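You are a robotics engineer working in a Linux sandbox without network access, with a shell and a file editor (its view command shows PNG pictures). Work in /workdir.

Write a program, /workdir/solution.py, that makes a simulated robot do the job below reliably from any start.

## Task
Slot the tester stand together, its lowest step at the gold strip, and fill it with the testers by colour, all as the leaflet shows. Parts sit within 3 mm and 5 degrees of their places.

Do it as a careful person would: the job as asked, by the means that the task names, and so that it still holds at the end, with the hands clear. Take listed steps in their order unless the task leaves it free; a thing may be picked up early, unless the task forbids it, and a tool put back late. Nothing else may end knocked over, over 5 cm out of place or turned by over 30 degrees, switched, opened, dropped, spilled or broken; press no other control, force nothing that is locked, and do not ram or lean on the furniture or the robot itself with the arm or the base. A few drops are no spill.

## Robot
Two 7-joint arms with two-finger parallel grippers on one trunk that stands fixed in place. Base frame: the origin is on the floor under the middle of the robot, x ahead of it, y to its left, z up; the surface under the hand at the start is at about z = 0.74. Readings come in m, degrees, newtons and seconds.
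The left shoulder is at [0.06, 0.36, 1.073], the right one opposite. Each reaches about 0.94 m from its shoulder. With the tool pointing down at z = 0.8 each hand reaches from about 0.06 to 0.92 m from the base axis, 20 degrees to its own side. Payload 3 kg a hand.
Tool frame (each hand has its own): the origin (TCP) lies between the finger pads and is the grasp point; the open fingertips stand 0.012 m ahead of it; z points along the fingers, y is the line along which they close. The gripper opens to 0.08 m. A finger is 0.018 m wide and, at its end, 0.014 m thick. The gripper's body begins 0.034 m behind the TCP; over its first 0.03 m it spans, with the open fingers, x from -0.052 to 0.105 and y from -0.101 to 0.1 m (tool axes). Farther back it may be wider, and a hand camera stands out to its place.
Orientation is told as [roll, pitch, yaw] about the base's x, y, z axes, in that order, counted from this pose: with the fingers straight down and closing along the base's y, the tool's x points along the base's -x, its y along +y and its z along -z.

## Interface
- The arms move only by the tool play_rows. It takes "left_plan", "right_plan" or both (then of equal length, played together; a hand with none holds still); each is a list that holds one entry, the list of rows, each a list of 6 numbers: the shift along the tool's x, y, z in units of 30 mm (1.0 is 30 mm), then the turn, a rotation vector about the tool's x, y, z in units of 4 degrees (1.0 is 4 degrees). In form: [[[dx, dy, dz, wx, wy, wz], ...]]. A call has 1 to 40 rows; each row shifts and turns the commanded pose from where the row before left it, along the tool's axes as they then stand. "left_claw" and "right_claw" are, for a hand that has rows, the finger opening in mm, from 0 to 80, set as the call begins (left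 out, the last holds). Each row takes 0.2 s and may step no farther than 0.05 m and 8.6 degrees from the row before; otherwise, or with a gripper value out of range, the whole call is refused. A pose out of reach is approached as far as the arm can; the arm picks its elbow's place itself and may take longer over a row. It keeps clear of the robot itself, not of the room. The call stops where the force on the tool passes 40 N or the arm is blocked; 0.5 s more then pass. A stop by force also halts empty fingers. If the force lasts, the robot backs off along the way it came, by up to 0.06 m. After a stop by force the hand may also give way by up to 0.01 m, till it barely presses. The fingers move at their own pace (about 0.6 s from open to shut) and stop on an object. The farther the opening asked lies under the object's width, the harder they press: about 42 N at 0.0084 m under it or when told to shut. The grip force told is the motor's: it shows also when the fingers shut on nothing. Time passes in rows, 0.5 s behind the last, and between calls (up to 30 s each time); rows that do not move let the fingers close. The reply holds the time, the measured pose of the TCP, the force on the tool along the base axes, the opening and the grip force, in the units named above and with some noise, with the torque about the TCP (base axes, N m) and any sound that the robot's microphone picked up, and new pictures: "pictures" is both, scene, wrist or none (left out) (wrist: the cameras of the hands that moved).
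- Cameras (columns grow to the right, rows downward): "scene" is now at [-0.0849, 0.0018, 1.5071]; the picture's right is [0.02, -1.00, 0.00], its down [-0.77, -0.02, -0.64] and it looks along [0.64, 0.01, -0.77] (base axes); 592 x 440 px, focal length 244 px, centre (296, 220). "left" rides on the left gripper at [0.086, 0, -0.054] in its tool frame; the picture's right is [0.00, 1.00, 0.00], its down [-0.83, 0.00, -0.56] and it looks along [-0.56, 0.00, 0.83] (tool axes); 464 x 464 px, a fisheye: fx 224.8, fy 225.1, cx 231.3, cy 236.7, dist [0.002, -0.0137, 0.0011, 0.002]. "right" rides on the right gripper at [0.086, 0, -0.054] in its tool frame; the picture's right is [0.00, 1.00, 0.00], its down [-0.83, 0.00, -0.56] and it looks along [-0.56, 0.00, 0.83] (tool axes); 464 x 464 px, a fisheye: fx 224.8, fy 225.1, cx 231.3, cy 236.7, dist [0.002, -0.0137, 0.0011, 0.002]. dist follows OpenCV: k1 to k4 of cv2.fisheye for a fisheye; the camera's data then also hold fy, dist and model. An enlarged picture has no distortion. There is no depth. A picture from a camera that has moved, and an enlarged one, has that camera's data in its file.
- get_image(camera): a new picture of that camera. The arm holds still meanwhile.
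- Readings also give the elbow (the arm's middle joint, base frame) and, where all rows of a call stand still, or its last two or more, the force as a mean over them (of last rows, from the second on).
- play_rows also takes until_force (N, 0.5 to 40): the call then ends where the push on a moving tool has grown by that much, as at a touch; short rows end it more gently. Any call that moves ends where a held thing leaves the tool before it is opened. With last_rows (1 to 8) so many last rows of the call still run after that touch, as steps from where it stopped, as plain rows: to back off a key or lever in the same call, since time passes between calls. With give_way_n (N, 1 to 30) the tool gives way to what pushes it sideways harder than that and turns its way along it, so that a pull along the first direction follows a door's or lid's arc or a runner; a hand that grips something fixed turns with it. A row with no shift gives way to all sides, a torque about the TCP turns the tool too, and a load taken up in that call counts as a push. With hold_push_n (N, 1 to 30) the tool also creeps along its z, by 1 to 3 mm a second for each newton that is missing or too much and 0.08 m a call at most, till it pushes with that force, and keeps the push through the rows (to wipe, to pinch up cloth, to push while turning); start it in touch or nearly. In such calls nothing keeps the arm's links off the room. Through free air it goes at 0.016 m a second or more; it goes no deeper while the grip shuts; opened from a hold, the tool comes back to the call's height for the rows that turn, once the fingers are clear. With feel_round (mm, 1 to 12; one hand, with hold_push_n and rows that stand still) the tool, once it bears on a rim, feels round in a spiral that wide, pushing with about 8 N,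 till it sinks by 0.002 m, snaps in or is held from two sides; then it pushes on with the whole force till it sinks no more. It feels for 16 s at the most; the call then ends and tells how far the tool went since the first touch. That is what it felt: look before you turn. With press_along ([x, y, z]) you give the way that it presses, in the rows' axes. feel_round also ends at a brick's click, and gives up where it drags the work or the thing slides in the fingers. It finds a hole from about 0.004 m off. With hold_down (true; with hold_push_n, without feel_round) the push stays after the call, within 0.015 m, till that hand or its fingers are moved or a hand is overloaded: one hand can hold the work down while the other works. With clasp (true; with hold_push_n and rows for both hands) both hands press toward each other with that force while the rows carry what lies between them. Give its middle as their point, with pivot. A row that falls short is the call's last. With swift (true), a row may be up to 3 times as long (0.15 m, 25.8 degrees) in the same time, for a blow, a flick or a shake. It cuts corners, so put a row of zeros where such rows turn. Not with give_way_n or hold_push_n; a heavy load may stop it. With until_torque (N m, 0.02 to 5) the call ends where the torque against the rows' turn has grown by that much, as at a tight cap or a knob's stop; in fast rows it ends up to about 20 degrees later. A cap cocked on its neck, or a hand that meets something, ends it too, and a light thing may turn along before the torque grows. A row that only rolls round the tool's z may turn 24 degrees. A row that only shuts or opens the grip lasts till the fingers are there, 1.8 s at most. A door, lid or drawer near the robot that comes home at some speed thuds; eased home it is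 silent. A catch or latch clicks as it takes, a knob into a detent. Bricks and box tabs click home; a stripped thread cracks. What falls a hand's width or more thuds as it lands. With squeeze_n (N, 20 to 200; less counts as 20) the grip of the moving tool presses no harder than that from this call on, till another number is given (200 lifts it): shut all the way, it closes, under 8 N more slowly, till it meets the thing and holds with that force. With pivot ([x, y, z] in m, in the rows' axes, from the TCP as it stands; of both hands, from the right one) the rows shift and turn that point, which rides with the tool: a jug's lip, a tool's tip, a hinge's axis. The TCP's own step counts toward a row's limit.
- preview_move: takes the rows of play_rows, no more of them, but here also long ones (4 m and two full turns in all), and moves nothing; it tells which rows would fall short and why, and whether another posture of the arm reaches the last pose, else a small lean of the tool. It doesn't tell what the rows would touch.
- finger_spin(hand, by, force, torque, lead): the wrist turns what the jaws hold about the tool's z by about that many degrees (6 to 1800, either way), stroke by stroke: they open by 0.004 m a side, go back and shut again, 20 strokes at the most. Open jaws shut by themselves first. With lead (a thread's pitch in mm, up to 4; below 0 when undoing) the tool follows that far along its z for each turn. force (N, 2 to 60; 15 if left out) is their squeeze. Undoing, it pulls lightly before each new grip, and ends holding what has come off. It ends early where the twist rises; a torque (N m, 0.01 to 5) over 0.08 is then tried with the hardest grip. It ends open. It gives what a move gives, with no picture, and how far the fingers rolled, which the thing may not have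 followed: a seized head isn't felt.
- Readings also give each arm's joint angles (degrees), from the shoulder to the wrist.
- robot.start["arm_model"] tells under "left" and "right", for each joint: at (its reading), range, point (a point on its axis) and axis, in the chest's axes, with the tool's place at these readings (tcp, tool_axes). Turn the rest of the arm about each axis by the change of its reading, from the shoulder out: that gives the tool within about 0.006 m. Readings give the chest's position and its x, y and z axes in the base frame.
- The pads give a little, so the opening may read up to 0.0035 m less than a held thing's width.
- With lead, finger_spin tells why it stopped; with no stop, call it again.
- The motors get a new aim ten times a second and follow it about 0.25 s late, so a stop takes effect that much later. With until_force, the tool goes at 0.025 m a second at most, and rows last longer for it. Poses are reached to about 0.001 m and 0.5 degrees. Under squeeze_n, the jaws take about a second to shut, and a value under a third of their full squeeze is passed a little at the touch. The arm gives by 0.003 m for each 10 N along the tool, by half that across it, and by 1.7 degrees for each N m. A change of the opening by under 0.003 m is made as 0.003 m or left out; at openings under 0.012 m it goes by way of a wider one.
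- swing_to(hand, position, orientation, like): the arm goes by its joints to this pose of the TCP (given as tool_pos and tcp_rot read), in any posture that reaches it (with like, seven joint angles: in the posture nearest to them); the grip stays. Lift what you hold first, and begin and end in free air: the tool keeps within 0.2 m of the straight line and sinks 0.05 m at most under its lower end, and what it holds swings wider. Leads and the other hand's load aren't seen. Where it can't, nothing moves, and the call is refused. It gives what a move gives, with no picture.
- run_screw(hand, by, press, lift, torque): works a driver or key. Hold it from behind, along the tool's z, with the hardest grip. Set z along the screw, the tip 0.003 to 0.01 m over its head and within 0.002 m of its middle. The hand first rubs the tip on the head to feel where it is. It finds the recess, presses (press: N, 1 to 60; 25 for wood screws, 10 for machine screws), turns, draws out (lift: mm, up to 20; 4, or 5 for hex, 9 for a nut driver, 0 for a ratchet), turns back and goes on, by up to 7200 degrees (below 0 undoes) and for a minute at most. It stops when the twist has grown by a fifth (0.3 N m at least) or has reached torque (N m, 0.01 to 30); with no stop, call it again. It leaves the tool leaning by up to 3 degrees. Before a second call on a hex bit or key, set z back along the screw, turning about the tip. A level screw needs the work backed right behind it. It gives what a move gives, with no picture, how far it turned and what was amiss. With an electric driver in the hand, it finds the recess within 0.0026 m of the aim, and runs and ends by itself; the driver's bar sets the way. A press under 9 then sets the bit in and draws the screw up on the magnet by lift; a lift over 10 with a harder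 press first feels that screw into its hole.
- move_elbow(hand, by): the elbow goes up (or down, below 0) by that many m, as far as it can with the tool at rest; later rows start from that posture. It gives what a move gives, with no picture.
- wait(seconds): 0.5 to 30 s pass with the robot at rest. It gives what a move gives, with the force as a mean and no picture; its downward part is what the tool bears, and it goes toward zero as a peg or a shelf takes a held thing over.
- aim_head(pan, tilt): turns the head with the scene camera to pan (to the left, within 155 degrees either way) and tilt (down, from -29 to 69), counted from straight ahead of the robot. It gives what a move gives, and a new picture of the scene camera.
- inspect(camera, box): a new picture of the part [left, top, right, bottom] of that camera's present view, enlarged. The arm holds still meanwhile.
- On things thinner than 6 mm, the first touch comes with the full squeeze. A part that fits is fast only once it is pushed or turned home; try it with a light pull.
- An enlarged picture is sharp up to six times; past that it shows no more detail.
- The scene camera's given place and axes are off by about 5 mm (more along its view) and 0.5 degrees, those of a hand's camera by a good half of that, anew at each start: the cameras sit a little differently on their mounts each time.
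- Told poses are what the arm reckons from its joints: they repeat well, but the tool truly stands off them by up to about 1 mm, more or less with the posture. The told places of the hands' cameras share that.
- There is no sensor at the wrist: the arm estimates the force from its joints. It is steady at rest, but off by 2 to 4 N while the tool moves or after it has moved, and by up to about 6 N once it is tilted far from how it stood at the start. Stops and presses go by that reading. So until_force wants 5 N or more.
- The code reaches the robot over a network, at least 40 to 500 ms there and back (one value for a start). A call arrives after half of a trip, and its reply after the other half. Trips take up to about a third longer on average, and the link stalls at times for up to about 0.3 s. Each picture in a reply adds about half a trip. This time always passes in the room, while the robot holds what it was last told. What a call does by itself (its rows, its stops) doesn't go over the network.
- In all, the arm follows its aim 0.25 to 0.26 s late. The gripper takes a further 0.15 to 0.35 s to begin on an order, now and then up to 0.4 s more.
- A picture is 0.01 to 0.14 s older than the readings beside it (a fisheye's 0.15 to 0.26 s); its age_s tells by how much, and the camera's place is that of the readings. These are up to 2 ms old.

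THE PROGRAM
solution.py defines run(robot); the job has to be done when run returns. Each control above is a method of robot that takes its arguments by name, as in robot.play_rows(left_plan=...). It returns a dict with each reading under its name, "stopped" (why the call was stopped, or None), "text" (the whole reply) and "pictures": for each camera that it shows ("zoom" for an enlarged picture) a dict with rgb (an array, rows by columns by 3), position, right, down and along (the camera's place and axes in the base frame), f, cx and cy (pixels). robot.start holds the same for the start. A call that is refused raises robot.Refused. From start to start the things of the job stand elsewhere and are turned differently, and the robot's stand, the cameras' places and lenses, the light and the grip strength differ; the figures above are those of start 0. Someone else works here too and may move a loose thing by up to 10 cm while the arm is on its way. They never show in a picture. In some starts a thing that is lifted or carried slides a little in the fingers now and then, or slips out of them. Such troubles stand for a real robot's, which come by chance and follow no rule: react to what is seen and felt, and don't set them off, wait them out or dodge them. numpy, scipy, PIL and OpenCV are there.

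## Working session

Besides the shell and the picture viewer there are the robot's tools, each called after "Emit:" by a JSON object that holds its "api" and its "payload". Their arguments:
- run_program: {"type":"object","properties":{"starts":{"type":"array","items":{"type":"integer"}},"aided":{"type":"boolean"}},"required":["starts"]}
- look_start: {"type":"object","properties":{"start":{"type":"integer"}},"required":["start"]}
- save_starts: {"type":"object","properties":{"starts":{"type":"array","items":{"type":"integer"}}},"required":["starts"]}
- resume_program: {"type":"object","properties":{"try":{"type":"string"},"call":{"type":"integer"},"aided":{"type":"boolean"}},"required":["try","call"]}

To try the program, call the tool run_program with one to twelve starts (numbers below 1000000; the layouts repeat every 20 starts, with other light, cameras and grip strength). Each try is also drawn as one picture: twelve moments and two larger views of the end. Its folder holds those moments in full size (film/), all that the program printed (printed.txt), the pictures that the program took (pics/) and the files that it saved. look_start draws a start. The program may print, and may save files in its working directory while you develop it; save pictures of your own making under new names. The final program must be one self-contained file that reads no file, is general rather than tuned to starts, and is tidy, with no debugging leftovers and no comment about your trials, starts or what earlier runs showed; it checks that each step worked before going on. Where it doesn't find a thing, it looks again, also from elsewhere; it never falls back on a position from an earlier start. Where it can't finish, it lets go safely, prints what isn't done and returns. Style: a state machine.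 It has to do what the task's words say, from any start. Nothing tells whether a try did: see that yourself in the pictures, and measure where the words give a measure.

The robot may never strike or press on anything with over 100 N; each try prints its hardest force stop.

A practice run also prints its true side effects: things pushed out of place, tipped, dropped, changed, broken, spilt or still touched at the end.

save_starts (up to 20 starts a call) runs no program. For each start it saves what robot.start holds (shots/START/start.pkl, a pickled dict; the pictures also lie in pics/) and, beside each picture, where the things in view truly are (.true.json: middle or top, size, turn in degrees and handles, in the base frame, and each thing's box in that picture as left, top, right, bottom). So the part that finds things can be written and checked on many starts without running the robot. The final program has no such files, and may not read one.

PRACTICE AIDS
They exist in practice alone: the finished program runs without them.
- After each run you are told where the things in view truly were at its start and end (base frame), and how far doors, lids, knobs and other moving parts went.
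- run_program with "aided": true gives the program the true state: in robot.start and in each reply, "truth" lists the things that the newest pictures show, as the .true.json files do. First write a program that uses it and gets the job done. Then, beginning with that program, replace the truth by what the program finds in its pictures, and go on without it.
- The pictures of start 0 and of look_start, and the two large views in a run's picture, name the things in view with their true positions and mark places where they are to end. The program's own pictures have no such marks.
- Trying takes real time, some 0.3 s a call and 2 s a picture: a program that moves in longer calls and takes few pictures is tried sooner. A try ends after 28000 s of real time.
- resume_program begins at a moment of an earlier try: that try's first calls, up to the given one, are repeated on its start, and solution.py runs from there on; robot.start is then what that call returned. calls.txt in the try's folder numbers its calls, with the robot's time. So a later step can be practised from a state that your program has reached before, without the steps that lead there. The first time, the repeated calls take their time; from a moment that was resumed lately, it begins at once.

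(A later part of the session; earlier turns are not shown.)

Emit:
{"api": "run_program", "payload": {"starts": [208,215,207,201], "aided": true}}

```text
start 208: the program ran to its end; ended at 449 s after 243 calls; force stops 0; side effects: none; picture: runs/036_start208/film.png
truly, at the start (base frame, m): stand plinth middle [0.613, -0.032, 0.753], turned -84.0 degrees; stepped cheek middle [0.596, -0.229, 0.82], turned -1.0 degrees; stepped cheek middle [0.595, -0.279, 0.82], turned -1.0 degrees; cross brace middle [0.594, -0.329, 0.766], turned -1.0 degrees; header sign middle [0.593, -0.379, 0.801], turned -1.0 degrees; tester pot middle [0.419, -0.149, 0.76], turned 37.0 degrees; tester pot middle [0.405, 0.095, 0.76], turned -83.0 degrees; tester pot middle [0.348, -0.245, 0.76], turned 59.0 degrees; pot shelf middle [0.551, 0.276, 0.746], turned 0.0 degrees; tester dropper middle [0.401, 0.212, 0.784], turned 150.0 degrees; tester dropper middle [0.765, -0.443, 0.784], turned 167.0 degrees; tester dropper middle [0.367, 0.348, 0.784], turned 18.0 degrees; tester dropper middle [0.36, -0.02, 0.784], turned 141.0 degrees; bottle shelf middle [0.586, 0.175, 0.746], turned -3.0 degrees; tester spray middle [0.333, 0.112, 0.784], turned -16.0 degrees; tester spray middle [0.464, -0.501, 0.784], turned -48.0 degrees
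truly, at the end (base frame, m): stand plinth middle [0.613, -0.032, 0.753], turned -84.0 degrees; stepped cheek middle [0.608, 0.076, 0.826], turned 6.0 degrees; stepped cheek middle [0.629, -0.139, 0.826], turned 6.0 degrees; cross brace middle [0.623, -0.031, 0.797], turned 96.0 degrees; header sign middle [0.705, -0.023, 0.92], turned 96.0 degrees; tester pot middle [0.419, -0.149, 0.76], turned 37.0 degrees; tester pot middle [0.405, 0.095, 0.76], turned -83.0 degrees; tester pot middle [0.348, -0.245, 0.76], turned 59.0 degrees; pot shelf middle [0.546, -0.039, 0.792], turned 96.0 degrees; tester dropper middle [0.401, 0.212, 0.784], turned 150.0 degrees; tester dropper middle [0.765, -0.443, 0.784], turned 167.0 degrees; tester dropper middle [0.367, 0.348, 0.784], turned 18.0 degrees; tester dropper middle [0.36, -0.02, 0.784], turned 141.0 degrees; bottle shelf middle [0.661, -0.028, 0.856], turned 96.0 degrees; tester spray middle [0.333, 0.112, 0.784], turned -16.0 degrees; tester spray middle [0.464, -0.501, 0.784], turned -48.0 degrees
DROP cross brace 60.0
Not done: pink spray, purple spray, teal spray, black spray, brown dropper, red dropper, orange dropper, blue dropper, white pot, yellow pot, green pot

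start 215: the program ran to its end; ended at 492 s after 289 calls; force stops 0; side effects: none; picture: runs/036_start215/film.png
truly, at the start (base frame, m): stand plinth middle [0.504, -0.08, 0.753], turned 2.0 degrees; stepped cheek middle [0.505, -0.282, 0.82], turned -17.0 degrees; stepped cheek middle [0.49, -0.329, 0.82], turned -17.0 degrees; cross brace middle [0.476, -0.377, 0.766], turned -17.0 degrees; header sign middle [0.461, -0.425, 0.801], turned -17.0 degrees; tester pot middle [0.253, -0.436, 0.76], turned -91.0 degrees; tester pot middle [0.346, 0.42, 0.76], turned -59.0 degrees; tester pot middle [0.309, -0.031, 0.76], turned -87.0 degrees; pot shelf middle [0.468, 0.262, 0.746], turned 0.0 degrees; tester dropper middle [0.242, 0.158, 0.784], turned -177.0 degrees; tester dropper middle [0.234, -0.135, 0.784], turned 7.0 degrees; tester dropper middle [0.315, 0.054, 0.784], turned 140.0 degrees; tester dropper middle [0.481, 0.084, 0.784], turned -7.0 degrees; bottle shelf middle [0.485, 0.17, 0.746], turned 0.0 degrees; tester spray middle [0.311, -0.147, 0.784], turned 138.0 degrees; tester spray middle [0.242, -0.274, 0.784], turned -106.0 degrees
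truly, at the end (base frame, m): stand plinth middle [0.504, -0.08, 0.753], turned 2.0 degrees; stepped cheek middle [0.396, -0.079, 0.826], turned 92.0 degrees; stepped cheek middle [0.612, -0.072, 0.826], turned 92.0 degrees; cross brace middle [0.504, -0.07, 0.797], turned -178.0 degrees; header sign middle [0.569, -0.544, 0.743], turned -180.0 degrees; tester pot middle [0.253, -0.436, 0.76], turned -91.0 degrees; tester pot middle [0.346, 0.42, 0.76], turned -59.0 degrees; tester pot middle [0.309, -0.031, 0.76], turned -87.0 degrees; pot shelf middle [0.507, -0.148, 0.792], turned 2.0 degrees; tester dropper middle [0.242, 0.158, 0.784], turned -177.0 degrees; tester dropper middle [0.234, -0.135, 0.784], turned 7.0 degrees; tester dropper middle [0.315, 0.054, 0.784], turned 140.0 degrees; tester dropper middle [0.481, 0.084, 0.784], turned -7.0 degrees; bottle shelf middle [0.503, -0.032, 0.856], turned 2.0 degrees; tester spray middle [0.311, -0.147, 0.784], turned 138.0 degrees; tester spray middle [0.242, -0.274, 0.784], turned -106.0 degrees
DROP cross brace 35.0
Not done: header sign, pink spray, purple spray, teal spray, black spray, brown dropper, red dropper, orange dropper, blue dropper, white pot, yellow pot, green pot

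start 207: the program ran to its end; ended at 454 s after 269 calls; force stops 0; side effects: none; picture: runs/036_start207/film.png
truly, at the start (base frame, m): stand plinth middle [0.738, 0.064, 0.753], turned -105.0 degrees; stepped cheek middle [0.807, -0.163, 0.82], turned -4.0 degrees; stepped cheek middle [0.803, -0.213, 0.82], turned -4.0 degrees; cross brace middle [0.8, -0.262, 0.766], turned -4.0 degrees; header sign middle [0.796, -0.312, 0.801], turned -4.0 degrees; tester pot middle [0.512, -0.166, 0.76], turned -174.0 degrees; tester pot middle [0.62, 0.466, 0.76], turned 97.0 degrees; tester pot middle [0.597, -0.199, 0.76], turned 18.0 degrees; pot shelf middle [0.695, 0.359, 0.746], turned 3.0 degrees; tester dropper middle [0.515, 0.023, 0.784], turned 33.0 degrees; tester dropper middle [0.479, -0.316, 0.784], turned -100.0 degrees; tester dropper middle [0.5, 0.399, 0.784], turned -58.0 degrees; tester dropper middle [0.499, -0.058, 0.784], turned 74.0 degrees; bottle shelf middle [0.719, 0.279, 0.746], turned -2.0 degrees; tester spray middle [0.481, 0.275, 0.784], turned 23.0 degrees; tester spray middle [0.496, 0.189, 0.784], turned 140.0 degrees
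truly, at the end (base frame, m): stand plinth middle [0.684, 0.044, 0.753], turned -104.0 degrees; stepped cheek middle [0.715, 0.148, 0.826], turned -14.0 degrees; stepped cheek middle [0.664, -0.062, 0.826], turned -14.0 degrees; cross brace middle [0.695, 0.042, 0.797], turned 76.0 degrees; header sign middle [0.774, 0.023, 0.92], turned 76.0 degrees; tester pot middle [0.512, -0.166, 0.76], turned -174.0 degrees; tester pot middle [0.62, 0.466, 0.76], turned 97.0 degrees; tester pot middle [0.597, -0.199, 0.76], turned 18.0 degrees; pot shelf middle [0.619, 0.06, 0.792], turned 76.0 degrees; tester dropper middle [0.515, 0.023, 0.784], turned 33.0 degrees; tester dropper middle [0.479, -0.316, 0.784], turned -100.0 degrees; tester dropper middle [0.5, 0.399, 0.784], turned -58.0 degrees; tester dropper middle [0.499, -0.058, 0.784], turned 74.0 degrees; bottle shelf middle [0.732, 0.033, 0.856], turned 76.0 degrees; tester spray middle [0.481, 0.275, 0.784], turned 23.0 degrees; tester spray middle [0.496, 0.189, 0.784], turned 140.0 degrees
DROP cross brace 100.0
Not done: pink spray, purple spray, teal spray, black spray, brown dropper, red dropper, orange dropper, blue dropper, white pot, yellow pot, green pot

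start 201: the program ran to its end; ended at 606 s after 294 calls; force stops 0; side effects: none; picture: runs/036_start201/film.png
truly, at the start (base frame, m): stand plinth middle [0.722, 0.112, 0.753], turned -92.0 degrees; stepped cheek middle [0.706, -0.13, 0.82], turned 16.0 degrees; stepped cheek middle [0.719, -0.178, 0.82], turned 16.0 degrees; cross brace middle [0.733, -0.226, 0.766], turned 16.0 degrees; header sign middle [0.747, -0.274, 0.801], turned 16.0 degrees; tester pot middle [0.528, 0.037, 0.76], turned -57.0 degrees; tester pot middle [0.433, 0.261, 0.76], turned 125.0 degrees; tester pot middle [0.461, -0.334, 0.76], turned -69.0 degrees; pot shelf middle [0.695, 0.416, 0.746], turned 1.0 degrees; tester dropper middle [0.779, 0.581, 0.784], turned -26.0 degrees; tester dropper middle [0.5, -0.138, 0.784], turned -74.0 degrees; tester dropper middle [0.473, -0.027, 0.784], turned -34.0 degrees; tester dropper middle [0.423, 0.359, 0.784], turned 79.0 degrees; bottle shelf middle [0.691, 0.311, 0.746], turned 2.0 degrees; tester spray middle [0.615, 0.581, 0.784], turned 174.0 degrees; tester spray middle [0.441, -0.208, 0.784], turned -9.0 degrees
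truly, at the end (base frame, m): stand plinth middle [0.667, 0.114, 0.753], turned -91.0 degrees; stepped cheek middle [0.673, 0.222, 0.826], turned -1.0 degrees; stepped cheek middle [0.67, 0.006, 0.826], turned -1.0 degrees; cross brace middle [0.676, 0.114, 0.797], turned 89.0 degrees; header sign middle [0.42, 0.576, 0.795], turned 90.0 degrees; tester pot middle [0.42, 0.075, 0.76], turned -57.0 degrees; tester pot middle [0.433, 0.261, 0.76], turned 125.0 degrees; tester pot middle [0.461, -0.334, 0.76], turned -69.0 degrees; pot shelf middle [0.65, 0.353, 0.754], turned 0.0 degrees; tester dropper middle [0.779, 0.581, 0.784], turned -26.0 degrees; tester dropper middle [0.5, -0.138, 0.784], turned -74.0 degrees; tester dropper middle [0.473, -0.027, 0.784], turned -34.0 degrees; tester dropper middle [0.423, 0.359, 0.784], turned 79.0 degrees; bottle shelf middle [0.691, 0.311, 0.746], turned 2.0 degrees; tester spray middle [0.615, 0.581, 0.784], turned 174.0 degrees; tester spray middle [0.441, -0.208, 0.784], turned -9.0 degrees
DROP cross brace 100.0
Not done: pot shelf, middle shelf, top shelf, header sign, pink spray, purple spray, teal spray, black spray, brown dropper, red dropper, orange dropper, blue dropper, white pot, yellow pot, green pot
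```

```bash
cd /workdir && grep -n "STATE\|DROP\|STOP\|Stopped" runs/036_start215/log.txt | cut -c1-150 | sed -n 1,80p; echo; grep -n "STATE\|DROP\|STOP\|Stopped" runs/036_start201/log.txt | cut -c1-150 | sed -n 20,100p
```

```text
1:  0.0 #0 STATE survey
53: 44.7 #20 STATE look_for 
67: 55.6 #22 STATE choose
68: 55.6 #22 STATE take left cheek right turn 0 grip [0] seating True
77: 67.2 #28 STATE put left cheek right turn 0 grip [0] seating True
117: 90.0 #44 STATE check
126: 93.0 #47 STATE choose
127: 93.0 #47 STATE take right cheek right turn 0 grip [1] seating True
137:105.6 #54 STATE put right cheek right turn 0 grip [1] seating True
171:126.5 #70 STATE check
180:129.5 #73 STATE choose
181:129.5 #73 STATE take header sign right turn 180 grip [0] seating False
191:141.4 #80 STATE choose
192:141.4 #80 STATE take cross brace left turn 0 grip [1] seating True
205:158.7 #89 DROP cross brace 35.0
209:162.3 #92 STATE recover
210:163.9 #93 STATE failed cross brace
211:163.9 #93 STATE choose
212:163.9 #93 STATE search
244:179.2 #103    DROPPED cross brace True [ 456.4 -387.6  761.7   25.9  113.5  110.7]
245:179.2 #103 STATE choose
246:179.2 #103 STATE take cross brace left turn 180 grip [4] seating False
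258:199.6 #110 STATE choose
259:199.6 #110 STATE lay_down
268:213.9 #117     play_ r 2 {'until_force': 9} [ 514.  -600.5  829.9] [  0.  -20.4  -0.1] F [ 0.8  0.9 -2.8] gap 5.7 STOP the force on the tool chang
271:216.9 #119 STATE choose
272:216.9 #119 STATE hand_over
299:250.2 #135 STATE choose
300:250.2 #135 STATE put cross brace right turn 0 grip [0] seating True
343:268.4 #146     play_ r 2 {'until_force': 9} [454.3 -71.7 807.1] [ 0.  -0.1  1.8] F [-2.8  2.1 -3.1] gap 5.5 STOP the force on the tool changed by 
357:272.6 #150 STATE check
368:275.5 #153 STATE choose
369:275.5 #153 STATE take pot shelf left turn 180 grip [0] seating True
377:285.1 #156       fit DROPPER pr 5.0 d [-0.7 -2.6 -0.  -0.  -0.   0. ] q 0.62 172 0.9
382:291.6 #160 STATE put pot shelf left turn 180 grip [0] seating True
404:307.2 #170 STATE check
410:308.9 #171 STATE choose
411:308.9 #171 STATE take middle shelf left turn 180 grip [0] seating True
423:321.2 #178 STATE put middle shelf left turn 180 grip [0] seating True
445:338.0 #188 STATE check
452:339.6 #189 STATE choose
453:339.6 #189 STATE take top shelf left turn 180 grip [0] seating True
459:344.2 #192       fit DROPPER pr 5.0 d [ 0.7  1.2 -0.  -0.  -0.   0. ] q 0.68 188 1.0
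464:350.5 #196 STATE put top shelf left turn 180 grip [0] seating True
486:365.0 #206 STATE check
492:366.7 #207 STATE choose
493:366.7 #207 STATE take header sign right turn 0 grip [0] seating False
506:383.6 #216 STATE failed header sign
507:383.6 #216 STATE choose
508:383.6 #216 STATE take header sign right turn 0 grip [0] seating False
518:391.8 #222 STATE failed header sign
519:391.8 #222 STATE choose
520:391.8 #222 STATE take header sign right turn 0 grip [0] seating False
530:400.1 #228 STATE failed header sign
531:400.1 #228 STATE choose
532:400.1 #228 STATE take header sign right turn 180 grip [0] seating False
544:413.3 #236 STATE failed header sign
545:413.3 #236 STATE choose
546:413.3 #236 STATE take header sign right turn 180 grip [0] seating False
556:421.5 #242 STATE failed header sign
557:421.5 #242 STATE choose
558:421.5 #242 STATE take header sign right turn 180 grip [0] seating False
568:429.6 #248 STATE failed header sign
569:429.6 #248 STATE choose
570:429.6 #248 STATE take header sign right turn 0 grip [0] seating False
582:443.2 #256 STATE failed header sign
583:443.2 #256 STATE choose
584:443.2 #256 STATE take header sign right turn 0 grip [0] seating False
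594:451.4 #262 STATE failed header sign
595:451.4 #262 STATE choose
596:451.4 #262 STATE take header sign right turn 0 grip [0] seating False
606:459.4 #268 STATE failed header sign
607:459.4 #268 STATE choose
608:459.4 #268 STATE take header sign right turn 180 grip [0] seating False
620:473.1 #276 STATE failed header sign
621:473.1 #276 STATE choose
622:473.1 #276 STATE take header sign right turn 180 grip [0] seating False
632:481.3 #282 STATE failed header sign
633:481.3 #282 STATE choose
634:481.3 #282 STATE take header sign right turn 180 grip [0] seating False

231:187.4 #101 STATE check
242:190.5 #104 STATE choose
243:190.5 #104 STATE take header sign right turn 0 grip [0] seating False
254:202.0 #111 STATE choose
255:202.0 #111 STATE hand_over
278:224.3 #124 STATE choose
279:224.3 #124 STATE take cross brace right turn 0 grip [0] seating True
290:241.4 #132 DROP cross brace 100.0
294:245.1 #135 STATE recover
295:246.8 #136 STATE failed cross brace
296:246.8 #136 STATE choose
297:246.8 #136 STATE search
330:261.9 #145    DROPPED cross brace True [ 725.7 -222.5  763.5   -3.8  124.6 -125.7]
331:261.9 #145 STATE choose
332:261.9 #145 STATE take cross brace right turn 180 grip [3] seating False
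337:272.5 #147       fit DROPPER pr 5.0 d [ 0.1  1.2 -0.  -0.   0.   0. ] q 0.67 30 0.2
342:279.6 #151 STATE choose
343:279.6 #151 STATE lay_down
353:290.9 #156     play_ l 2 {'until_force': 9} [419.7 629.9 826.9] [  0.  -20.  -89.6] F [-1.3  0.4  1.7] gap 5.9 STOP the force on the tool changed 
356:293.8 #158 STATE choose
357:293.8 #158 STATE hand_over
387:329.7 #177 STATE choose
388:329.7 #177 STATE put cross brace left turn 0 grip [0] seating True
432:350.4 #193 STATE check
440:353.6 #196 STATE choose
441:353.6 #196 STATE take pot shelf left turn 180 grip [0] seating True
449:360.0 #199       fit DROPPER pr 5.0 d [-0.1 -0.1 -0.  -0.  -0.   0. ] q 0.77 43 0.2
454:366.6 #203 STATE put pot shelf left turn 180 grip [0] seating True
456:370.0 #205     swing l 0  [720.7 374.3 927.3] [  0.3  -0.3 -78.6] F [0.  0.4 0.2] gap 0.0 STOP the held thing left the tool stopped (left hand): t
457:370.0 #205 STATE recover
458:371.7 #206 STATE failed pot shelf
459:371.7 #206 STATE choose
460:371.7 #206 STATE search
463:373.7 #208 STATE look_for 
505:447.3 #235 STATE choose
506:447.3 #235 STATE search
509:449.4 #237 STATE look_for 
551:524.4 #264 STATE choose
552:524.4 #264 STATE search
555:526.4 #266 STATE look_for 
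597:601.4 #293 STATE choose
598:601.4 #293 STATE finish
600:605.5 #294 STATE report
```

View /workdir/runs/036_start201/film.png

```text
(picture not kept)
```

```bash
cd /workdir && sed -n 454,506p runs/036_start201/log.txt | cut -c1-190; ls runs/036_start201/pics | sed -n 1,400p | tr '\n' ' ' | cut -c1-3000; cat src/25_finding.py
```

```text
366.6 #203 STATE put pot shelf left turn 180 grip [0] seating True
368.3 #204     play_ l 4  [727.2 414.8 923.8] [  0.    0.  -89.1] F [ 0.1  1.  -1.3] gap 25.9  
370.0 #205     swing l 0  [720.7 374.3 927.3] [  0.3  -0.3 -78.6] F [0.  0.4 0.2] gap 0.0 STOP the held thing left the tool stopped (left hand): the held thing left the tool; the commanded p
370.0 #205 STATE recover
371.7 #206 STATE failed pot shelf
371.7 #206 STATE choose
371.7 #206 STATE search
372.8 #207     play_ l 2  [ 720.1  378.1 1009.2] [  0.3  -0.2 -78.5] F [-1.1  0.8 -0.6] gap 0.0  
373.7 #208     play_ r 1  [ 360.2 -600.3 1130.5] [  0.2 -28.   71.9] F [-0.3 -0.2  1.5] gap 64.0  
373.7 #208 STATE look_for 
375.9 #209     swing l 0  [ 359.6  600.2 1130. ] [ -0.1 -28.  -71.9] F [-1.5  1.1 -0.1] gap 0.0  
377.1 #212    find pot shelf False   
381.9 #213     swing r 0  [ 423.  -487.7 1005.7] [  0.1  10.  -19.5] F [-1.5  0.6  1.3] gap 64.0  
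383.0 #214     play_ r 2  [ 423.  -487.9 1005.9] [  0.1  10.  -19.4] F [-1.5  0.4  0.3] gap 64.0  
383.0 #214    LOOK right 214
383.0 #214    find pot shelf False   
387.1 #215     swing r 0  [ 359.6 -600.2 1130.2] [ -0.2 -27.8  72.3] F [-0.6  0.2  0.2] gap 64.0  
391.1 #216     swing l 0  [ 423.2  488.5 1005.7] [ 0.  10.  19.2] F [-0.3  2.2 -0.1] gap 0.0  
392.2 #217     play_ l 2  [ 423.2  488.5 1005.6] [ 0.  10.  19.2] F [-0.4  2.3 -0.1] gap 0.0  
392.2 #217    LOOK left 217
392.2 #217    find pot shelf False   
396.3 #218     swing l 0  [ 359.5  600.4 1130.6] [  0.  -27.9 -72.2] F [ 0.   0.  -0.3] gap 0.0  
400.3 #219     swing r 0  [ 663.5 -526.4 1006.1] [ -0.2  10.  -15.3] F [-0.4 -1.4 -0.1] gap 64.0  
401.4 #220     play_ r 2  [ 663.4 -526.2 1005.9] [ -0.2  10.  -15.2] F [-0.7 -1.  -0.2] gap 64.0  
401.4 #220    LOOK right 220
401.4 #220    find pot shelf False   
405.5 #221     swing r 0  [ 359.9 -599.7 1130.4] [ -0.2 -27.9  72.2] F [ 1.6 -0.9  0.5] gap 64.0  
409.4 #222     swing l 0  [ 664.2  526.4 1005.9] [ 0.2  9.9 15.6] F [-0.9  1.3  1.3] gap 0.0  
410.5 #223     play_ l 2  [ 664.   526.5 1006. ] [ 0.2  9.9 15.5] F [-0.8  1.3  1.3] gap 0.0  
410.5 #223    LOOK left 223
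410.5 #223    find pot shelf False   
414.6 #224     swing l 0  [ 360.5  600.  1129.8] [  0.1 -27.9 -72. ] F [-0.3  0.9 -0.6] gap 0.0  
418.5 #225     swing r 0  [ 421.5 -157.4 1005.8] [ 0.  10.  29.2] F [ 0.1 -1.1  0.6] gap 64.0  
419.6 #226     play_ r 2  [ 421.6 -157.8 1005.8] [ 0.1 10.  29.2] F [ 0.2 -1.2  0.5] gap 64.0  
419.6 #226    LOOK right 226
419.6 #226    find pot shelf False   
423.7 #227     swing r 0  [ 359.7 -600.  1129.9] [  0.1 -27.9  71.9] F [0.9 0.5 0.1] gap 64.0  
427.6 #228     swing l 0  [ 421.4  157.6 1005.4] [  0.   10.  -29.3] F [-0.1  0.9 -0.1] gap 0.0  
428.7 #229     play_ l 2  [ 421.5  158.  1005.6] [  0.   10.  -29.3] F [ 0.   1.1 -0.1] gap 0.0  
428.7 #229    LOOK left 229
428.7 #229    find pot shelf False   
432.8 #230     swing l 0  [ 359.8  600.3 1129.8] [  0.  -28.1 -72. ] F [-1.3 -1.1  0. ] gap 0.0  
436.9 #231     swing r 0  [ 724.2 -168.8 1005.4] [ 0.  10.  15.9] F [-1.5  0.3  0. ] gap 64.0  
438.0 #232     play_ r 2  [ 724.2 -168.7 1005.4] [ 0. 10. 16.] F [-1.4  0.3 -0.1] gap 64.0  
438.0 #232    LOOK right 232
438.0 #232    find pot shelf False   
442.3 #233     swing r 0  [ 359.3 -600.2 1129.5] [  0.  -27.9  72. ] F [ 0.3 -0.6  2.1] gap 64.0  
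446.2 #234     swing l 0  [ 723.9  167.9 1005.4] [  0.1  10.2 -16.1] F [-1.   2.2 -0.6] gap 0.0  
447.3 #235     play_ l 2  [ 723.9  168.2 1005.7] [  0.   10.1 -16.2] F [-1.   2.3 -0.4] gap 0.0  
447.3 #235    LOOK left 235
447.3 #235    find pot shelf False   
447.3 #235 STATE choose
447.3 #235 STATE search
000_left.json 000_left.png 000_right.json 000_right.png 000_scene.json 000_scene.png 004_scene.json 004_scene.png 005_zoom.json 005_zoom.png 006_zoom.json 006_zoom.png 009_left.json 009_left.png 011_left.json 011_left.png 014_left.json 014_left.png 020_right.json 020_right.png 022_right.json 022_right.png 025_right.json 025_right.png 028_right.json 028_right.png 037_right.json 037_right.png 047_left.json 047_left.png 066_left.json 066_left.png 070_left.json 070_left.png 078_left.json 078_left.png 079_right.json 079_right.png 081_zoom.json 081_zoom.png 084_left.json 084_left.png 085_right.json 085_right.png 086_zoom.json 086_zoom.png 090_left.json 090_left.png 091_right.json 091_right.png 092_zoom.json 092_zoom.png 095_left.json 095_left.png 096_right.json 096_right.png 097_zoom.json 097_zoom.png 102_right.json 102_right.png 110_right.json 110_right.png 111_left.json 111_left.png 112_zoom.json 112_zoom.png 116_right.json 116_right.png 117_left.json 117_left.png 118_zoom.json 118_zoom.png 121_right.json 121_right.png 123_left.json 123_left.png 124_zoom.json 124_zoom.png 126_right.json 126_right.png 127_left.json 127_left.png 128_zoom.json 128_zoom.png 132_right.json 132_right.png 140_right.json 140_right.png 141_scene.json 141_scene.png 142_zoom.json 142_zoom.png 144_left.json 144_left.png 156_right.json 156_right.png 169_right.json 169_right.png 171_right.json 171_right.png 174_scene.json 174_scene.png 175_zoom.json 175_zoom.png 177_right.json 177_right.png 185_left.json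 185_left.png 194_right.json 194_right.png 195_left.json 195_left.png 196_zoom.json 196_zoom.png 199_left.json 199_left.png 214_left.json 214_left.png 215_scene.json 215_scene.png 216_zoom.json 216_zoom.png 219_left.json 219_left.png 220_scene.json 220_scene.png 221_zoom.json 221_zoom.png 224_left.json 224_left.png 225_scene.json 225_scene.png 226_zoom.json 226_zoom.png 228_left.json 228_left.png 229_scene.json 229_scene.png 230_zoom.json 230_zoom.png 233_left.json 233_left.png 245_scene.json 245_scene.png 246_zoom.json 246_zoom.png 247_zoom.json 247_zoom.png 249_right.json 249_right.png 252_left.json 252_left.png 256_right.json 256_right.png 259_left.json 259_left.png 262_right.json 262_right.png 266_left.json 266_left.png 269_right.json 269_right.png 273_left.json 273_left.png 277_scene.json 277_scene.png 278_zoom.json 278_zoom.png 279_zoom.json 279_zoom.png 281_right.json 281_right.png 284_left.json 284_left.png 287_right.json 287_right.png 291_left.json 291_left.png 294_right.json 294_right.png 298_left.json 298_left.png 301_right.json 301_right.png 304_left.json 304_left.png 308_scene.json 308_scene.png 309_zoom.json 309_zoom.png 310_zoom.json 310_zoom.png 312_right.json 312_right.png 315_left.json 315_left.png 318_right.json 318_right.png 322_left.json 322_left.png 325_right.json 325_right.png 328_left.json 328_left.png 332_right.json 332_right.png 335_left.json 335_left.png 

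# ---------------------------------------------------------------------------------------------------
# Finding things, by colour first
# ---------------------------------------------------------------------------------------------------

CELL = 4.0


@dataclass
class Looks:
    """How a thing shows on the table: patches of (materials, weight, points) that count for or against it."""
    shape: Shape
    rest: np.ndarray  # the shape's pose over its spot on the table
    yaws: range
    patches: list
    least_quality: float = 0.0  # of the edges' fit

    def __post_init__(self):
        self.patches = [(names.split(), weight, np.array(points, float)) for names, weight, points in self.patches]

    def matches(self, view, area, count):
        """The spots within the area, a convex outline, where the patches suit a picture best."""
        rim = int(max(np.hypot(*points[:, :2].T).max() for _, _, points in self.patches) / CELL) + 2
        xs, ys = (np.arange(low - rim * CELL, high + rim * CELL, CELL) for low, high in zip(area.min(0), area.max(0)))
        rows, columns = len(xs) - 2 * rim, len(ys) - 2 * rim
        scores = np.zeros((len(self.yaws), rows, columns), np.float32)
        for materials, weight, points in self.patches:
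            for z in np.unique(points[:, 2]):
                pixels = view.pixels(grid(xs, ys, [TABLE_Z + z])).reshape(len(xs), len(ys), 2)
                layer = sample(view.share(materials), pixels) * np.float32(weight / len(points))
                for score, yaw in zip(scores, self.yaws):
                    for i, j in (apply(turn(z=yaw), points[points[:, 2] == z])[:, :2] / CELL).round().astype(int) + rim:
                        score += layer[i:i + rows, j:j + columns]
        inside = cv2.fillConvexPoly(np.zeros_like(scores[0]), ((area - area.min(0))[:, ::-1] / CELL).astype(np.int32), 1)
        best, best_yaw = scores.max(0) * inside, scores.argmax(0)
        for _ in range(count):
            i, j = np.unravel_index(best.argmax(), best.shape)
            if best[i, j] > 0.2:
                yield shift(xs[i + rim], ys[j + rim], TABLE_Z) @ turn(z=self.yaws[best_yaw[i, j]])
            cv2.circle(best, (int(j), int(i)), int(30 / CELL), -1, -1)

    def score(self, views, spot, blockers):
        """How well the patches suit all the pictures, leaving out what is hidden."""
        total = 0.0
        for materials, weight, points in self.patches:
            points = apply(spot, points)
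            shares = np.concatenate([sample(view.share(materials), view.pixels(points)[None])[0][view.shows(points, blockers)]
                                     for view in views])
            total += weight * shares.sum() / max(len(shares), 0.5 * len(points))
        return total

    def find(self, views, blockers, area):
        """All likely places, the best first, as (merit, pose); none of them overlaps a blocker."""
        count = 10 if isinstance(self.shape, Turned) else 3
        spots, found = [spot for view in views for spot in self.matches(view, area, count)], []
        scored = sorted(((self.score(views, spot, blockers), spot) for spot in spots), key=lambda item: -item[0])
        core = 0.9 * self.shape.skin + 0.1 * self.shape.skin.mean(0)
        for score, spot in scored:
            known = any(distance(spot @ self.rest, pose) < 20 for _, pose in found)
            if score > 0.25 and not known and np.mean(clearance(apply(spot @ self.rest, core)[:, None], blockers) < 0) < 0.15:
                fit = fit_pose(self.shape, views, spot @ self.rest, (5, 5, 0, 0, 0, 2.5 * (len(self.yaws) > 1)), blockers,
                               pivot=inverse(self.rest))
                if fit.quality > self.least_quality:
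                    found.append((score * fit.quality * min(1, 0.4 + fit.shown), fit.pose))
        return sorted(found, key=lambda item: -item[0])


def border(x, y, z):
    points = slab(-x, x, -y, y, z)
    return points[(np.abs(points[:, :2]) > (x - 1, y - 1)).any(1)]


def rings(radius, heights, count=6):
    return [(*point, z) for z in heights for point in circle(radius, count)]


def shelf_looks(shape):
    rails = np.r_[slab(-120, 120, -22, -22, 12, 16), slab(-120, 120, 22, 22, 12, 16), slab(-100, 100, 0, 0, 12)]
    return Looks(shape, np.eye(4), range(-90, 90, 4), [("wood yellow", 1, rails), ("wood yellow", -0.7, border(134, 36, 12))])


def tester_looks(shape, materials):
    if shape is POT:
        inside, around = rings(13, (20, 40)) + rings(5, (40,)), rings(34, (20, 40), 10)
    else:
        inside, around = rings(7, (8, 48)) + rings(2, (76, 83)), rings(27, (8, 48, 83), 8)
    return Looks(shape, np.eye(4), range(1), [(materials, 1.2, inside), (materials, -1, around)], 0.44)


def lying_looks(shape, materials):
    """A tester on its side, its top toward +x. A label may hide the colour of its lower half."""
    radius, half = shape.radius, shape.height / 2
    if shape is POT:
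        top, body = grid([10, 14, 18], [-10, 0, 10], [radius]), grid([-16, -8], [-10, 0, 10], [radius])
    else:
        top, body = grid([31, 35, 39], [-2, 2], [radius]), grid([-39, 3], [-7, 0, 7], [radius])
    around = np.r_[grid([-half, 0, half], [-radius - 14, radius + 14], [radius]), grid([-half - 14, half + 14], [0], [radius])]
    patches = [(materials, 0.6, top), (materials + " white" * (shape is POT), 0.6, body), (materials, -1, around)]
    return Looks(shape, shift(-half, 0, radius) @ turn(y=90), range(0, 360, 8), patches, 0.48)


def board_looks(shape, materials):
    """A board that has fallen on the table or on the rack: on its lower edge, or flat on either face."""
    rim = shape.samples[np.abs(shape.samples[:, 3, 1]) > 0.9][::7]
    outline, outward = rim[:, 0] * (1, 0, 1), rim[:, 2]
    top = outline[outward[:, 2] > 0.9]
    upright = [(1.2, top), (-0.35, top + (0, 10, 0)), (-0.35, top - (0, 10, 0))]
    flat = [(1, outline - 6 * outward), (-0.8, outline + 8 * outward)]
    for level in (0, 20):
        for roll, patches, step in ((0, upright, 2), (90, flat, 4), (-90, flat, 4)):
            rest = shift(z=level - apply(turn(x=roll), shape.skin)[:, 2].min()) @ turn(x=roll)
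            yield Looks(shape, rest, range(0, 360, step),
                        [(materials, weight, apply(rest, points).round(1)) for weight, points in patches])


def loaded_rack():
    shape = Shape().add(RACK, np.eye(4))
    for part, slot in RACK_SLOTS:
        shape.add(part, slot)
    return shape


PLINTH_LOOKS = Looks(PLINTH, shift(z=26), range(-180, 180, 5), [
    ("walnut brown", 0.7, slab(-125, 125, -85, 102, 26, 30)), ("walnut brown", -0.6, border(150, 127, 26)),
    ("yellow wood orange", 0.4, slab(-80, 80, -105, -105, 26))])
RACK_LOOKS = Looks(loaded_rack(), shift(z=20), range(-180, 180, 5), [
    ("sign black", 0.6, grid(range(-115, 116, 23), [-75], [35, 60, 108])),
    ("rack wood walnut", 0.5, slab(-125, 125, -50, 85, 20, 30)), ("table shade", -0.5, border(127, 87, 20)),
    ("sign black", -0.6, grid([-140, 140], [-75], [35, 60, 108]))])
LEAFLET_LOOKS = Looks(LEAFLET, np.eye(4), range(-30, 31, 5), [
    ("white grey", 0.6, apply(LEAFLET_FACE, np.r_[grid([0], range(-200, 201, 25), [8]), grid([0], [-205, 205], [30, 60, 90])])),
    ("white grey", -0.6, slab(-14, -14, -200, 200, 0)), ("table shade", 0.2, grid([-10, 10, 30], [-235, 235], [0])),
    ("table shade", -1, apply(LEAFLET_FACE, grid([0], range(-200, 201, 40), [30, 90]))),
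    ("walnut brown wood rack sign", 0.5, apply(LEAFLET_FACE, grid([0], range(-180, -39, 20), [45, 60, 75])))])


def shelf_kind(views, pose):
    """The shelf whose pockets suit the pictures best."""
    def quality(pockets, radius):
        rims = Shape()
        for x in pockets:
            rims.rim(circle(radius, 32, (x, 0)), 12)
        return fit_pose(rims, views, pose, (1, 1, 0, 0, 0, 0), jumps=0).quality

    return POT_SHELF if quality(POT_POCKETS, 21) > quality(BOTTLE_POCKETS, 14.85) else BOTTLE_SHELF


def table_outline(view):
    """The convex outline of the table's top; seen at two levels, so that its side faces are left out."""
    xs, ys = np.arange(100, 1100, CELL), np.arange(-850, 850, CELL)
    levels = [grid(xs, ys, [z]).reshape(len(xs), len(ys), 3) for z in (TABLE_Z, TABLE_Z - 30)]
    outlines = []
    for points in levels:
        blue = sample(view.share(["table", "shade"]), view.pixels(points)) > 0.6
        wide = cv2.morphologyEx(blue.astype(np.uint8), cv2.MORPH_OPEN, np.ones((9, 9), np.uint8))
        outlines.append(cv2.convexHull(points[wide > 0][:, :2].astype(np.float32)))
    return overlap(*outlines)


def overlap(outline, other):
    """The outline of what two convex outlines have in common."""
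    corners = cv2.intersectConvexConvex(np.float32(outline), np.float32(other))[1]
    return np.float32(outline) if corners is None else corners[:, 0]
```

```bash
cd /workdir && python3 dev/mont.py tmp/m.png 3 560 runs/036_start201/pics/246_zoom.png runs/036_start201/pics/259_left.png runs/036_start201/pics/273_left.png; cat src/20_vision.py; cat tmp/pic.py
```

```text
# ---------------------------------------------------------------------------------------------------
# Pictures
# ---------------------------------------------------------------------------------------------------

TABLE_RGB = np.array([116, 140, 165], np.float32) / 255
# Hue, saturation and brightness of each material, once a picture is balanced on the table's blue.
COLOURS = {
    "table": (210, 0.30, 0.60), "shade": (212, 0.30, 0.38), "wood": (39, 0.40, 0.68), "walnut": (23, 0.37, 0.32),
    "rack": (31, 0.48, 0.42), "sign": (110, 0.18, 0.20), "white": (60, 0.04, 0.80), "grey": (60, 0.04, 0.50),
    "yellow": (45, 0.69, 0.72), "green": (112, 0.32, 0.58), "pink": (340, 0.29, 0.72), "purple": (264, 0.44, 0.52),
    "teal": (178, 0.55, 0.52), "black": (220, 0.06, 0.21), "brown": (17, 0.52, 0.33), "red": (2, 0.63, 0.50),
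    "orange": (28, 0.70, 0.72), "blue": (228, 0.55, 0.48),
}


def sample(image, pixels):
    """The image's values at an array of pixels with three axes; 0 outside."""
    pixels = np.clip(pixels, -1e4, 1e4).astype(np.float32)
    return cv2.remap(image, pixels[..., 0], pixels[..., 1], cv2.INTER_LINEAR)


class View:
    """A picture, with the pose of its camera and the solids of the hand that carries it."""

    def __init__(self, picture, correction=np.eye(4), hand=()):
        self.rgb = np.asarray(picture["rgb"], np.float32) / 255
        axes = np.array([picture["right"], picture["down"], picture["along"]], float).T
        self.told = frame(np.array(picture["position"]) * 1000, Rotation.from_matrix(axes).as_matrix())
        self.pose = self.told @ correction
        self.focal = np.array([picture["f"], picture.get("fy", picture["f"])], float)
        self.centre = np.array([picture["cx"], picture["cy"]], float)
        self.distortion = picture["dist"] if picture.get("model") == "fisheye" else None
        self.size = np.array(self.rgb.shape[1::-1])
        self.hand = list(hand)

    @property
    def eye(self):
        return self.pose[:3, 3]

    def project(self, points):
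        """Pixels of points that are given in the camera's axes."""
        if self.distortion is None:
            return self.centre + self.focal * points[..., :2] / np.maximum(points[..., 2:], 1e-3)
        radius = np.maximum(np.hypot(points[..., 0], points[..., 1]), 1e-9)
        angle = np.minimum(np.arctan2(radius, points[..., 2]), 1.5)
        bent = angle * (1 + sum(k * angle ** (2 * i + 2) for i, k in enumerate(self.distortion)))
        return self.centre + self.focal * points[..., :2] * (bent / radius)[..., None]

    def pixels(self, points):
        return self.project(apply(inverse(self.pose), points))

    def contains(self, pixels, margin=3):
        inside = ((pixels > margin) & (pixels < self.size - 1 - margin)).all(-1)
        if self.distortion is not None:
            inside &= np.linalg.norm(pixels - self.centre, axis=-1) < self.size[0] / 2 + 14 - margin
        return inside

    def shows(self, points, blockers):
        """Which of the points are in sight."""
        seen = sample(self.free, self.pixels(points)[None])[0] > 0.99
        for solid in blockers:
            seen &= ~solid.hides(self.eye, points + unit(self.eye - points), grow=-0.2)
        return seen

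    def share(self, materials):
        return sum(self.materials[name] for name in materials) * self.free

    @cached_property
    def free(self):
        """1 where the picture shows the room, 0 where it shows the hand or nothing."""
        mask = self.contains(grid(*map(np.arange, self.size)), 0).reshape(self.size).T.astype(np.uint8).copy()
        for solid in self.hand:
            points = solid.skin(8)
            for piece in np.array_split(points[np.argsort(self.pixels(points)[:, 0])], 1 + len(points) // 150):
                cv2.fillConvexPoly(mask, cv2.convexHull(self.pixels(piece).round().astype(np.int32)), 0)
        return cv2.erode(mask, np.ones((7, 7), np.uint8)).astype(np.float32)

    @cached_property
    def gradient(self):
        """The change of each colour along x and y, as a share of the brightness round about."""
        smooth, level = (cv2.GaussianBlur(self.rgb, (0, 0), blur) for blur in (0.8, 6))
        return [cv2.Sobel(smooth, cv2.CV_32F, dx, 1 - dx, scale=1 / 8) / (level + 0.12) for dx in (1, 0)]

    @cached_property
    def balanced(self):
        """The picture scaled so that the table has its own blue."""
        pixels = self.pixels(grid(np.arange(300, 800, 8), np.arange(-550, 550, 8), [TABLE_Z]))[None]
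        seen = sample(self.rgb, pixels)[sample(self.free, pixels) > 0.99]
        blueness = (seen[:, 2] - seen[:, 0]) / (seen.sum(1) + 0.1)
        if len(seen) < 30:
            return self.rgb
        table = seen[blueness > np.percentile(blueness, 90) - 0.045]
        return cv2.GaussianBlur(self.rgb, (0, 0), 0.6) * TABLE_RGB / np.median(table, 0)

    @cached_property
    def materials(self):
        """For each material, how likely each pixel shows it."""
        hue, saturation, brightness = cv2.split(cv2.cvtColor(self.balanced.astype(np.float32), cv2.COLOR_RGB2HSV))
        hue, brightness = np.radians(hue), np.log(brightness + 0.04)
        likely = {}
        for name, (h, s, v) in COLOURS.items():
            off_hue = 2 * saturation * s * (1 - np.cos(hue - np.float32(np.radians(h)))) / 0.055 ** 2
            off_rest = ((saturation - s) / (0.05 + 0.1 * s)) ** 2 + ((brightness - np.float32(np.log(v + 0.04))) / 0.24) ** 2
            likely[name] = (1 + (off_hue + off_rest) / 8) ** -5
        total = sum(likely.values()) + 0.002
        return {name: (value / total).astype(np.float32) for name, value in likely.items()}


# ---------------------------------------------------------------------------------------------------
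# Measuring things, by their edges
# ---------------------------------------------------------------------------------------------------

@dataclass
class Fit:
    pose: np.ndarray
    quality: float  # the share of the expected edges that the pictures show
    count: int      # how many edge samples were expected
    shown: float = 1.0  # their share of those that would show if nothing hid them

    def beats(self, other):
        """Whether this fit is clearly the better one."""
        return self.quality > other.quality + 0.1 and self.quality * self.count > 1.15 * other.quality * other.count


def edge_profiles(view, pixels, normals, reach):
    """The strength (0 to 1) of edges found across each expected edge, and their exact offsets."""
    offsets = np.arange(-reach - 1, reach + 2)
    line = pixels[:, None] + offsets[:, None] * normals[:, None]
    tangents = normals[:, ::-1] * (1, -1)
    gx, gy = (sum(sample(part, line + along * tangents[:, None]) for along in (-1.5, 0, 1.5)) / 3 for part in view.gradient)
    across, along = (np.linalg.norm(gx * way[:, :1, None] + gy * way[:, 1:, None], axis=-1) for way in (normals, tangents))
    before, here, after = across[:, :-2], across[:, 1:-1], across[:, 2:]
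    clean = np.maximum(here - 1.5 * along[:, 1:-1], 0) ** 2
    strength = clean / (clean + 0.025 ** 2) * (here > before) * (here >= after) * view.contains(line[:, 1:-1])
    return strength, offsets[1:-1] + 0.5 * (after - before) / np.maximum(2 * here - before - after, 1e-9)


def gather_edges(shape, views, placing, guess, spread, blockers):
    """For the shape's edges in sight: how they move with each unknown, and the edges found near them."""
    found = []
    for view in views:
        to_camera = placing(guess, view)
        points, tangents = shape.edges(inverse(to_camera)[:3, 3])
        pixels = view.project(apply(to_camera, points))
        ways = view.project(apply(to_camera, points + 0.1 * tangents)) - pixels
        lengths = np.linalg.norm(ways, axis=1)
        seen = view.contains(pixels) & (lengths * np.linalg.norm(apply(to_camera, points), axis=1) > 0.02 * view.focal[0])
        in_room = apply(view.pose @ to_camera, points)
        for solid in list(blockers) + view.hand:
            seen &= ~solid.hides(view.eye, in_room + 1.0 * unit(view.eye - in_room), grow=-0.2)
        if seen.any():
            points, pixels, normals = points[seen], pixels[seen], unit(ways[seen, ::-1] * (1, -1))
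            slopes = [((view.project(apply(placing(guess + 0.01 * step, view), points)) - pixels) * normals).sum(1) * 100
                      for step in np.eye(len(guess))]
            found.append((view, pixels, normals, np.array(slopes).T))
    if not found:
        return None
    slopes = np.concatenate([item[3] for item in found])
    reach = int(np.clip(2.2 * np.percentile(np.linalg.norm(slopes * spread, axis=1), 85), 5, 60))
    profiles = [edge_profiles(view, pixels, normals, reach) for view, pixels, normals, _ in found]
    return slopes, np.concatenate([p[0] for p in profiles]), np.concatenate([p[1] for p in profiles])


def best_jump(slopes, strength, spread, guess, prior):
    """The change of the unknowns that lays most expected edges on found ones, by narrowing random trials."""
    random = np.random.default_rng(0)
    chosen = random.permutation(len(slopes))[:450]
    slopes, strength, reach = slopes[chosen], strength[chosen].astype(np.float32), strength.shape[1] // 2
    width = max(1.0, 0.2 * np.median(np.linalg.norm(slopes * spread, axis=1)))
    seeds, scatter = np.zeros((1, len(spread))), spread
    for _ in range(5):
        trials = seeds[random.integers(len(seeds), size=2500)] + random.normal(size=(2500, len(spread))) * scatter
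        trials = np.concatenate([seeds, trials])
        padded = np.pad(strength, ((0, 0), (int(3 * width) + 2,) * 2))
        near = np.max([np.roll(padded, k, 1) * np.exp(-0.5 * (k / width) ** 2)
                       for k in range(-int(2.5 * width), int(2.5 * width) + 1)], 0)
        columns = np.clip((trials @ slopes.T + reach + int(3 * width) + 2.5).astype(int), 0, near.shape[1] - 1)
        scores = near[np.arange(len(slopes)), columns].mean(1) - 0.002 * (((guess + trials) / prior) ** 2).sum(1)
        seeds = trials[np.argsort(-scores)[:25]]
        scatter, width = scatter * 0.45, max(0.9, width * 0.7)
    return seeds[0]


def fit_edges(shape, views, placing, prior, blockers=(), jumps=2):
    """Fit unknowns, expected near 0 within prior, where placing(unknowns, view) puts the shape in a camera."""
    prior = np.maximum(np.array(prior, float), 1e-4)
    guess = np.zeros(len(prior))
    for share in [1, 0.4, 0.4][:jumps] + [0, 0]:
        edges = gather_edges(shape, views, placing, guess, prior * share, blockers)
        if edges is None or len(edges[0]) < 12:
            return guess, 0.0, 0
        slopes, strength, offsets = edges
        change = best_jump(slopes, strength, prior * share, guess, prior) if share else np.zeros(len(prior))
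        for width in (1.5, 1.0, 0.8, 0.7, 0.7):
            misses = offsets - (slopes @ change)[:, None]
            match = strength * np.exp(-0.5 * (misses / width) ** 2)
            weights, misses = match.max(1), misses[np.arange(len(match)), match.argmax(1)]
            weighted = slopes.T * weights * min(1, 400 / len(weights))  # samples along an edge err alike
            change += np.linalg.solve(weighted @ slopes + np.diag(prior ** -2.0),
                                      weighted @ misses - (guess + change) / prior ** 2)
        guess, matched = guess + change, (np.abs(misses) < 1.0) & (weights > 0.15)
    telling = slopes[:, :2] ** 2 + 1e-9  # a shape that is off along one way still matches the edges that run that way
    return guess, float(min(matched.mean(), 0.2 + (matched @ telling / telling.sum(0)).min())), len(matched)


def fit_pose(shape, views, pose, prior, blockers=(), pivot=np.eye(4), jumps=2):
    """Measure a thing expected at pose; prior tells how far it may be off along and about the pivot's axes."""
    def placed(change):
        return pose @ pivot @ nudge(change) @ inverse(pivot)

    change, quality, count = fit_edges(shape, views, lambda change, view: inverse(view.pose) @ placed(change),
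                                       prior, blockers, jumps)
    unhidden = max(len(shape.edges(apply(inverse(placed(change)), view.eye))[0]) for view in views)
    return Fit(placed(change), quality, count, count / max(unhidden, 1))


def fit_camera(shots, plinth, camera_prior, play, blockers):
    """Correct a camera by its shots of the plinth, each a list of views from one place; the plinth may be off by play.

    Sets the views right, and gives the camera's correction and the plinth's fit.
    """
    def placing(change, view):
        return inverse(view.told @ nudge(change[:6])) @ plinth @ nudge(change[6:])

    def misses(change):
        return np.r_[np.ravel([apply(placing(change, shot[0]), corners) - there for shot, there in zip(shots, seen)]),
                     change / prior]

    prior = np.array([*camera_prior, play, play, 0.5, 1e-3, 1e-3, play / 4])
    corners, views = slab(-135, 135, -112, 112, 0, 200), sum(shots, [])
    seen = [apply(inverse(shot[0].pose) @ fit_pose(PLINTH, shot, plinth, (10, 10, 5, 0.4, 0.4, 1.5), blockers, jumps=3).pose,
                  corners) for shot in shots]
    rough = least_squares(misses, np.zeros(12), x_scale=prior).x
    fine, quality, count = fit_edges(PLINTH, views, lambda change, view: placing(rough + change, view), prior, blockers, jumps=0)
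    change = rough + fine
    for view in views:
        view.pose = view.told @ nudge(change[:6])
    return nudge(change[:6]), Fit(plinth @ nudge(change[6:] * (1, 1, 0, 0, 0, 1)), quality, count)
exec(open('/workdir/dev/dbg.py').read())
import os,re
_idx={}
def own_view(d,n,side):
    S=pickle.load(open(f'{d}/st_{n:03d}.pkl','rb')); tool=S['tools'][side][0]
    if (d,side) not in _idx:
        fs=sorted(f for f in glob.glob(f'{d}/pics/*_{side}.json') if not os.path.basename(f).startswith('000'))
        ns=[int(l.split()[-1]) for l in open(d+'/log.txt') if 'LOOK '+side in l]
        _idx[d,side]=dict(zip(ns,fs[len(fs)-len(ns):]))
    f=_idx[d,side][n]; p=load(f[:-5]+'.png')
    assert np.linalg.norm(np.array(p['position'])*1000-apply(tool,[86,0,-54]))<2
    return View(p,S['corr'][side],moved(fingers(S['tools'][side][1])+PALM,tool)),S
def world_of(S):
    W=World(); T={t.name:t for t in W.things}
    for k,p,q in S['things']: T[k].local=p
    for k,p,q in S['things']:
        if q in('plinth','rack') and p is not None: T[k].set(p,T[q])
    return W,T
```

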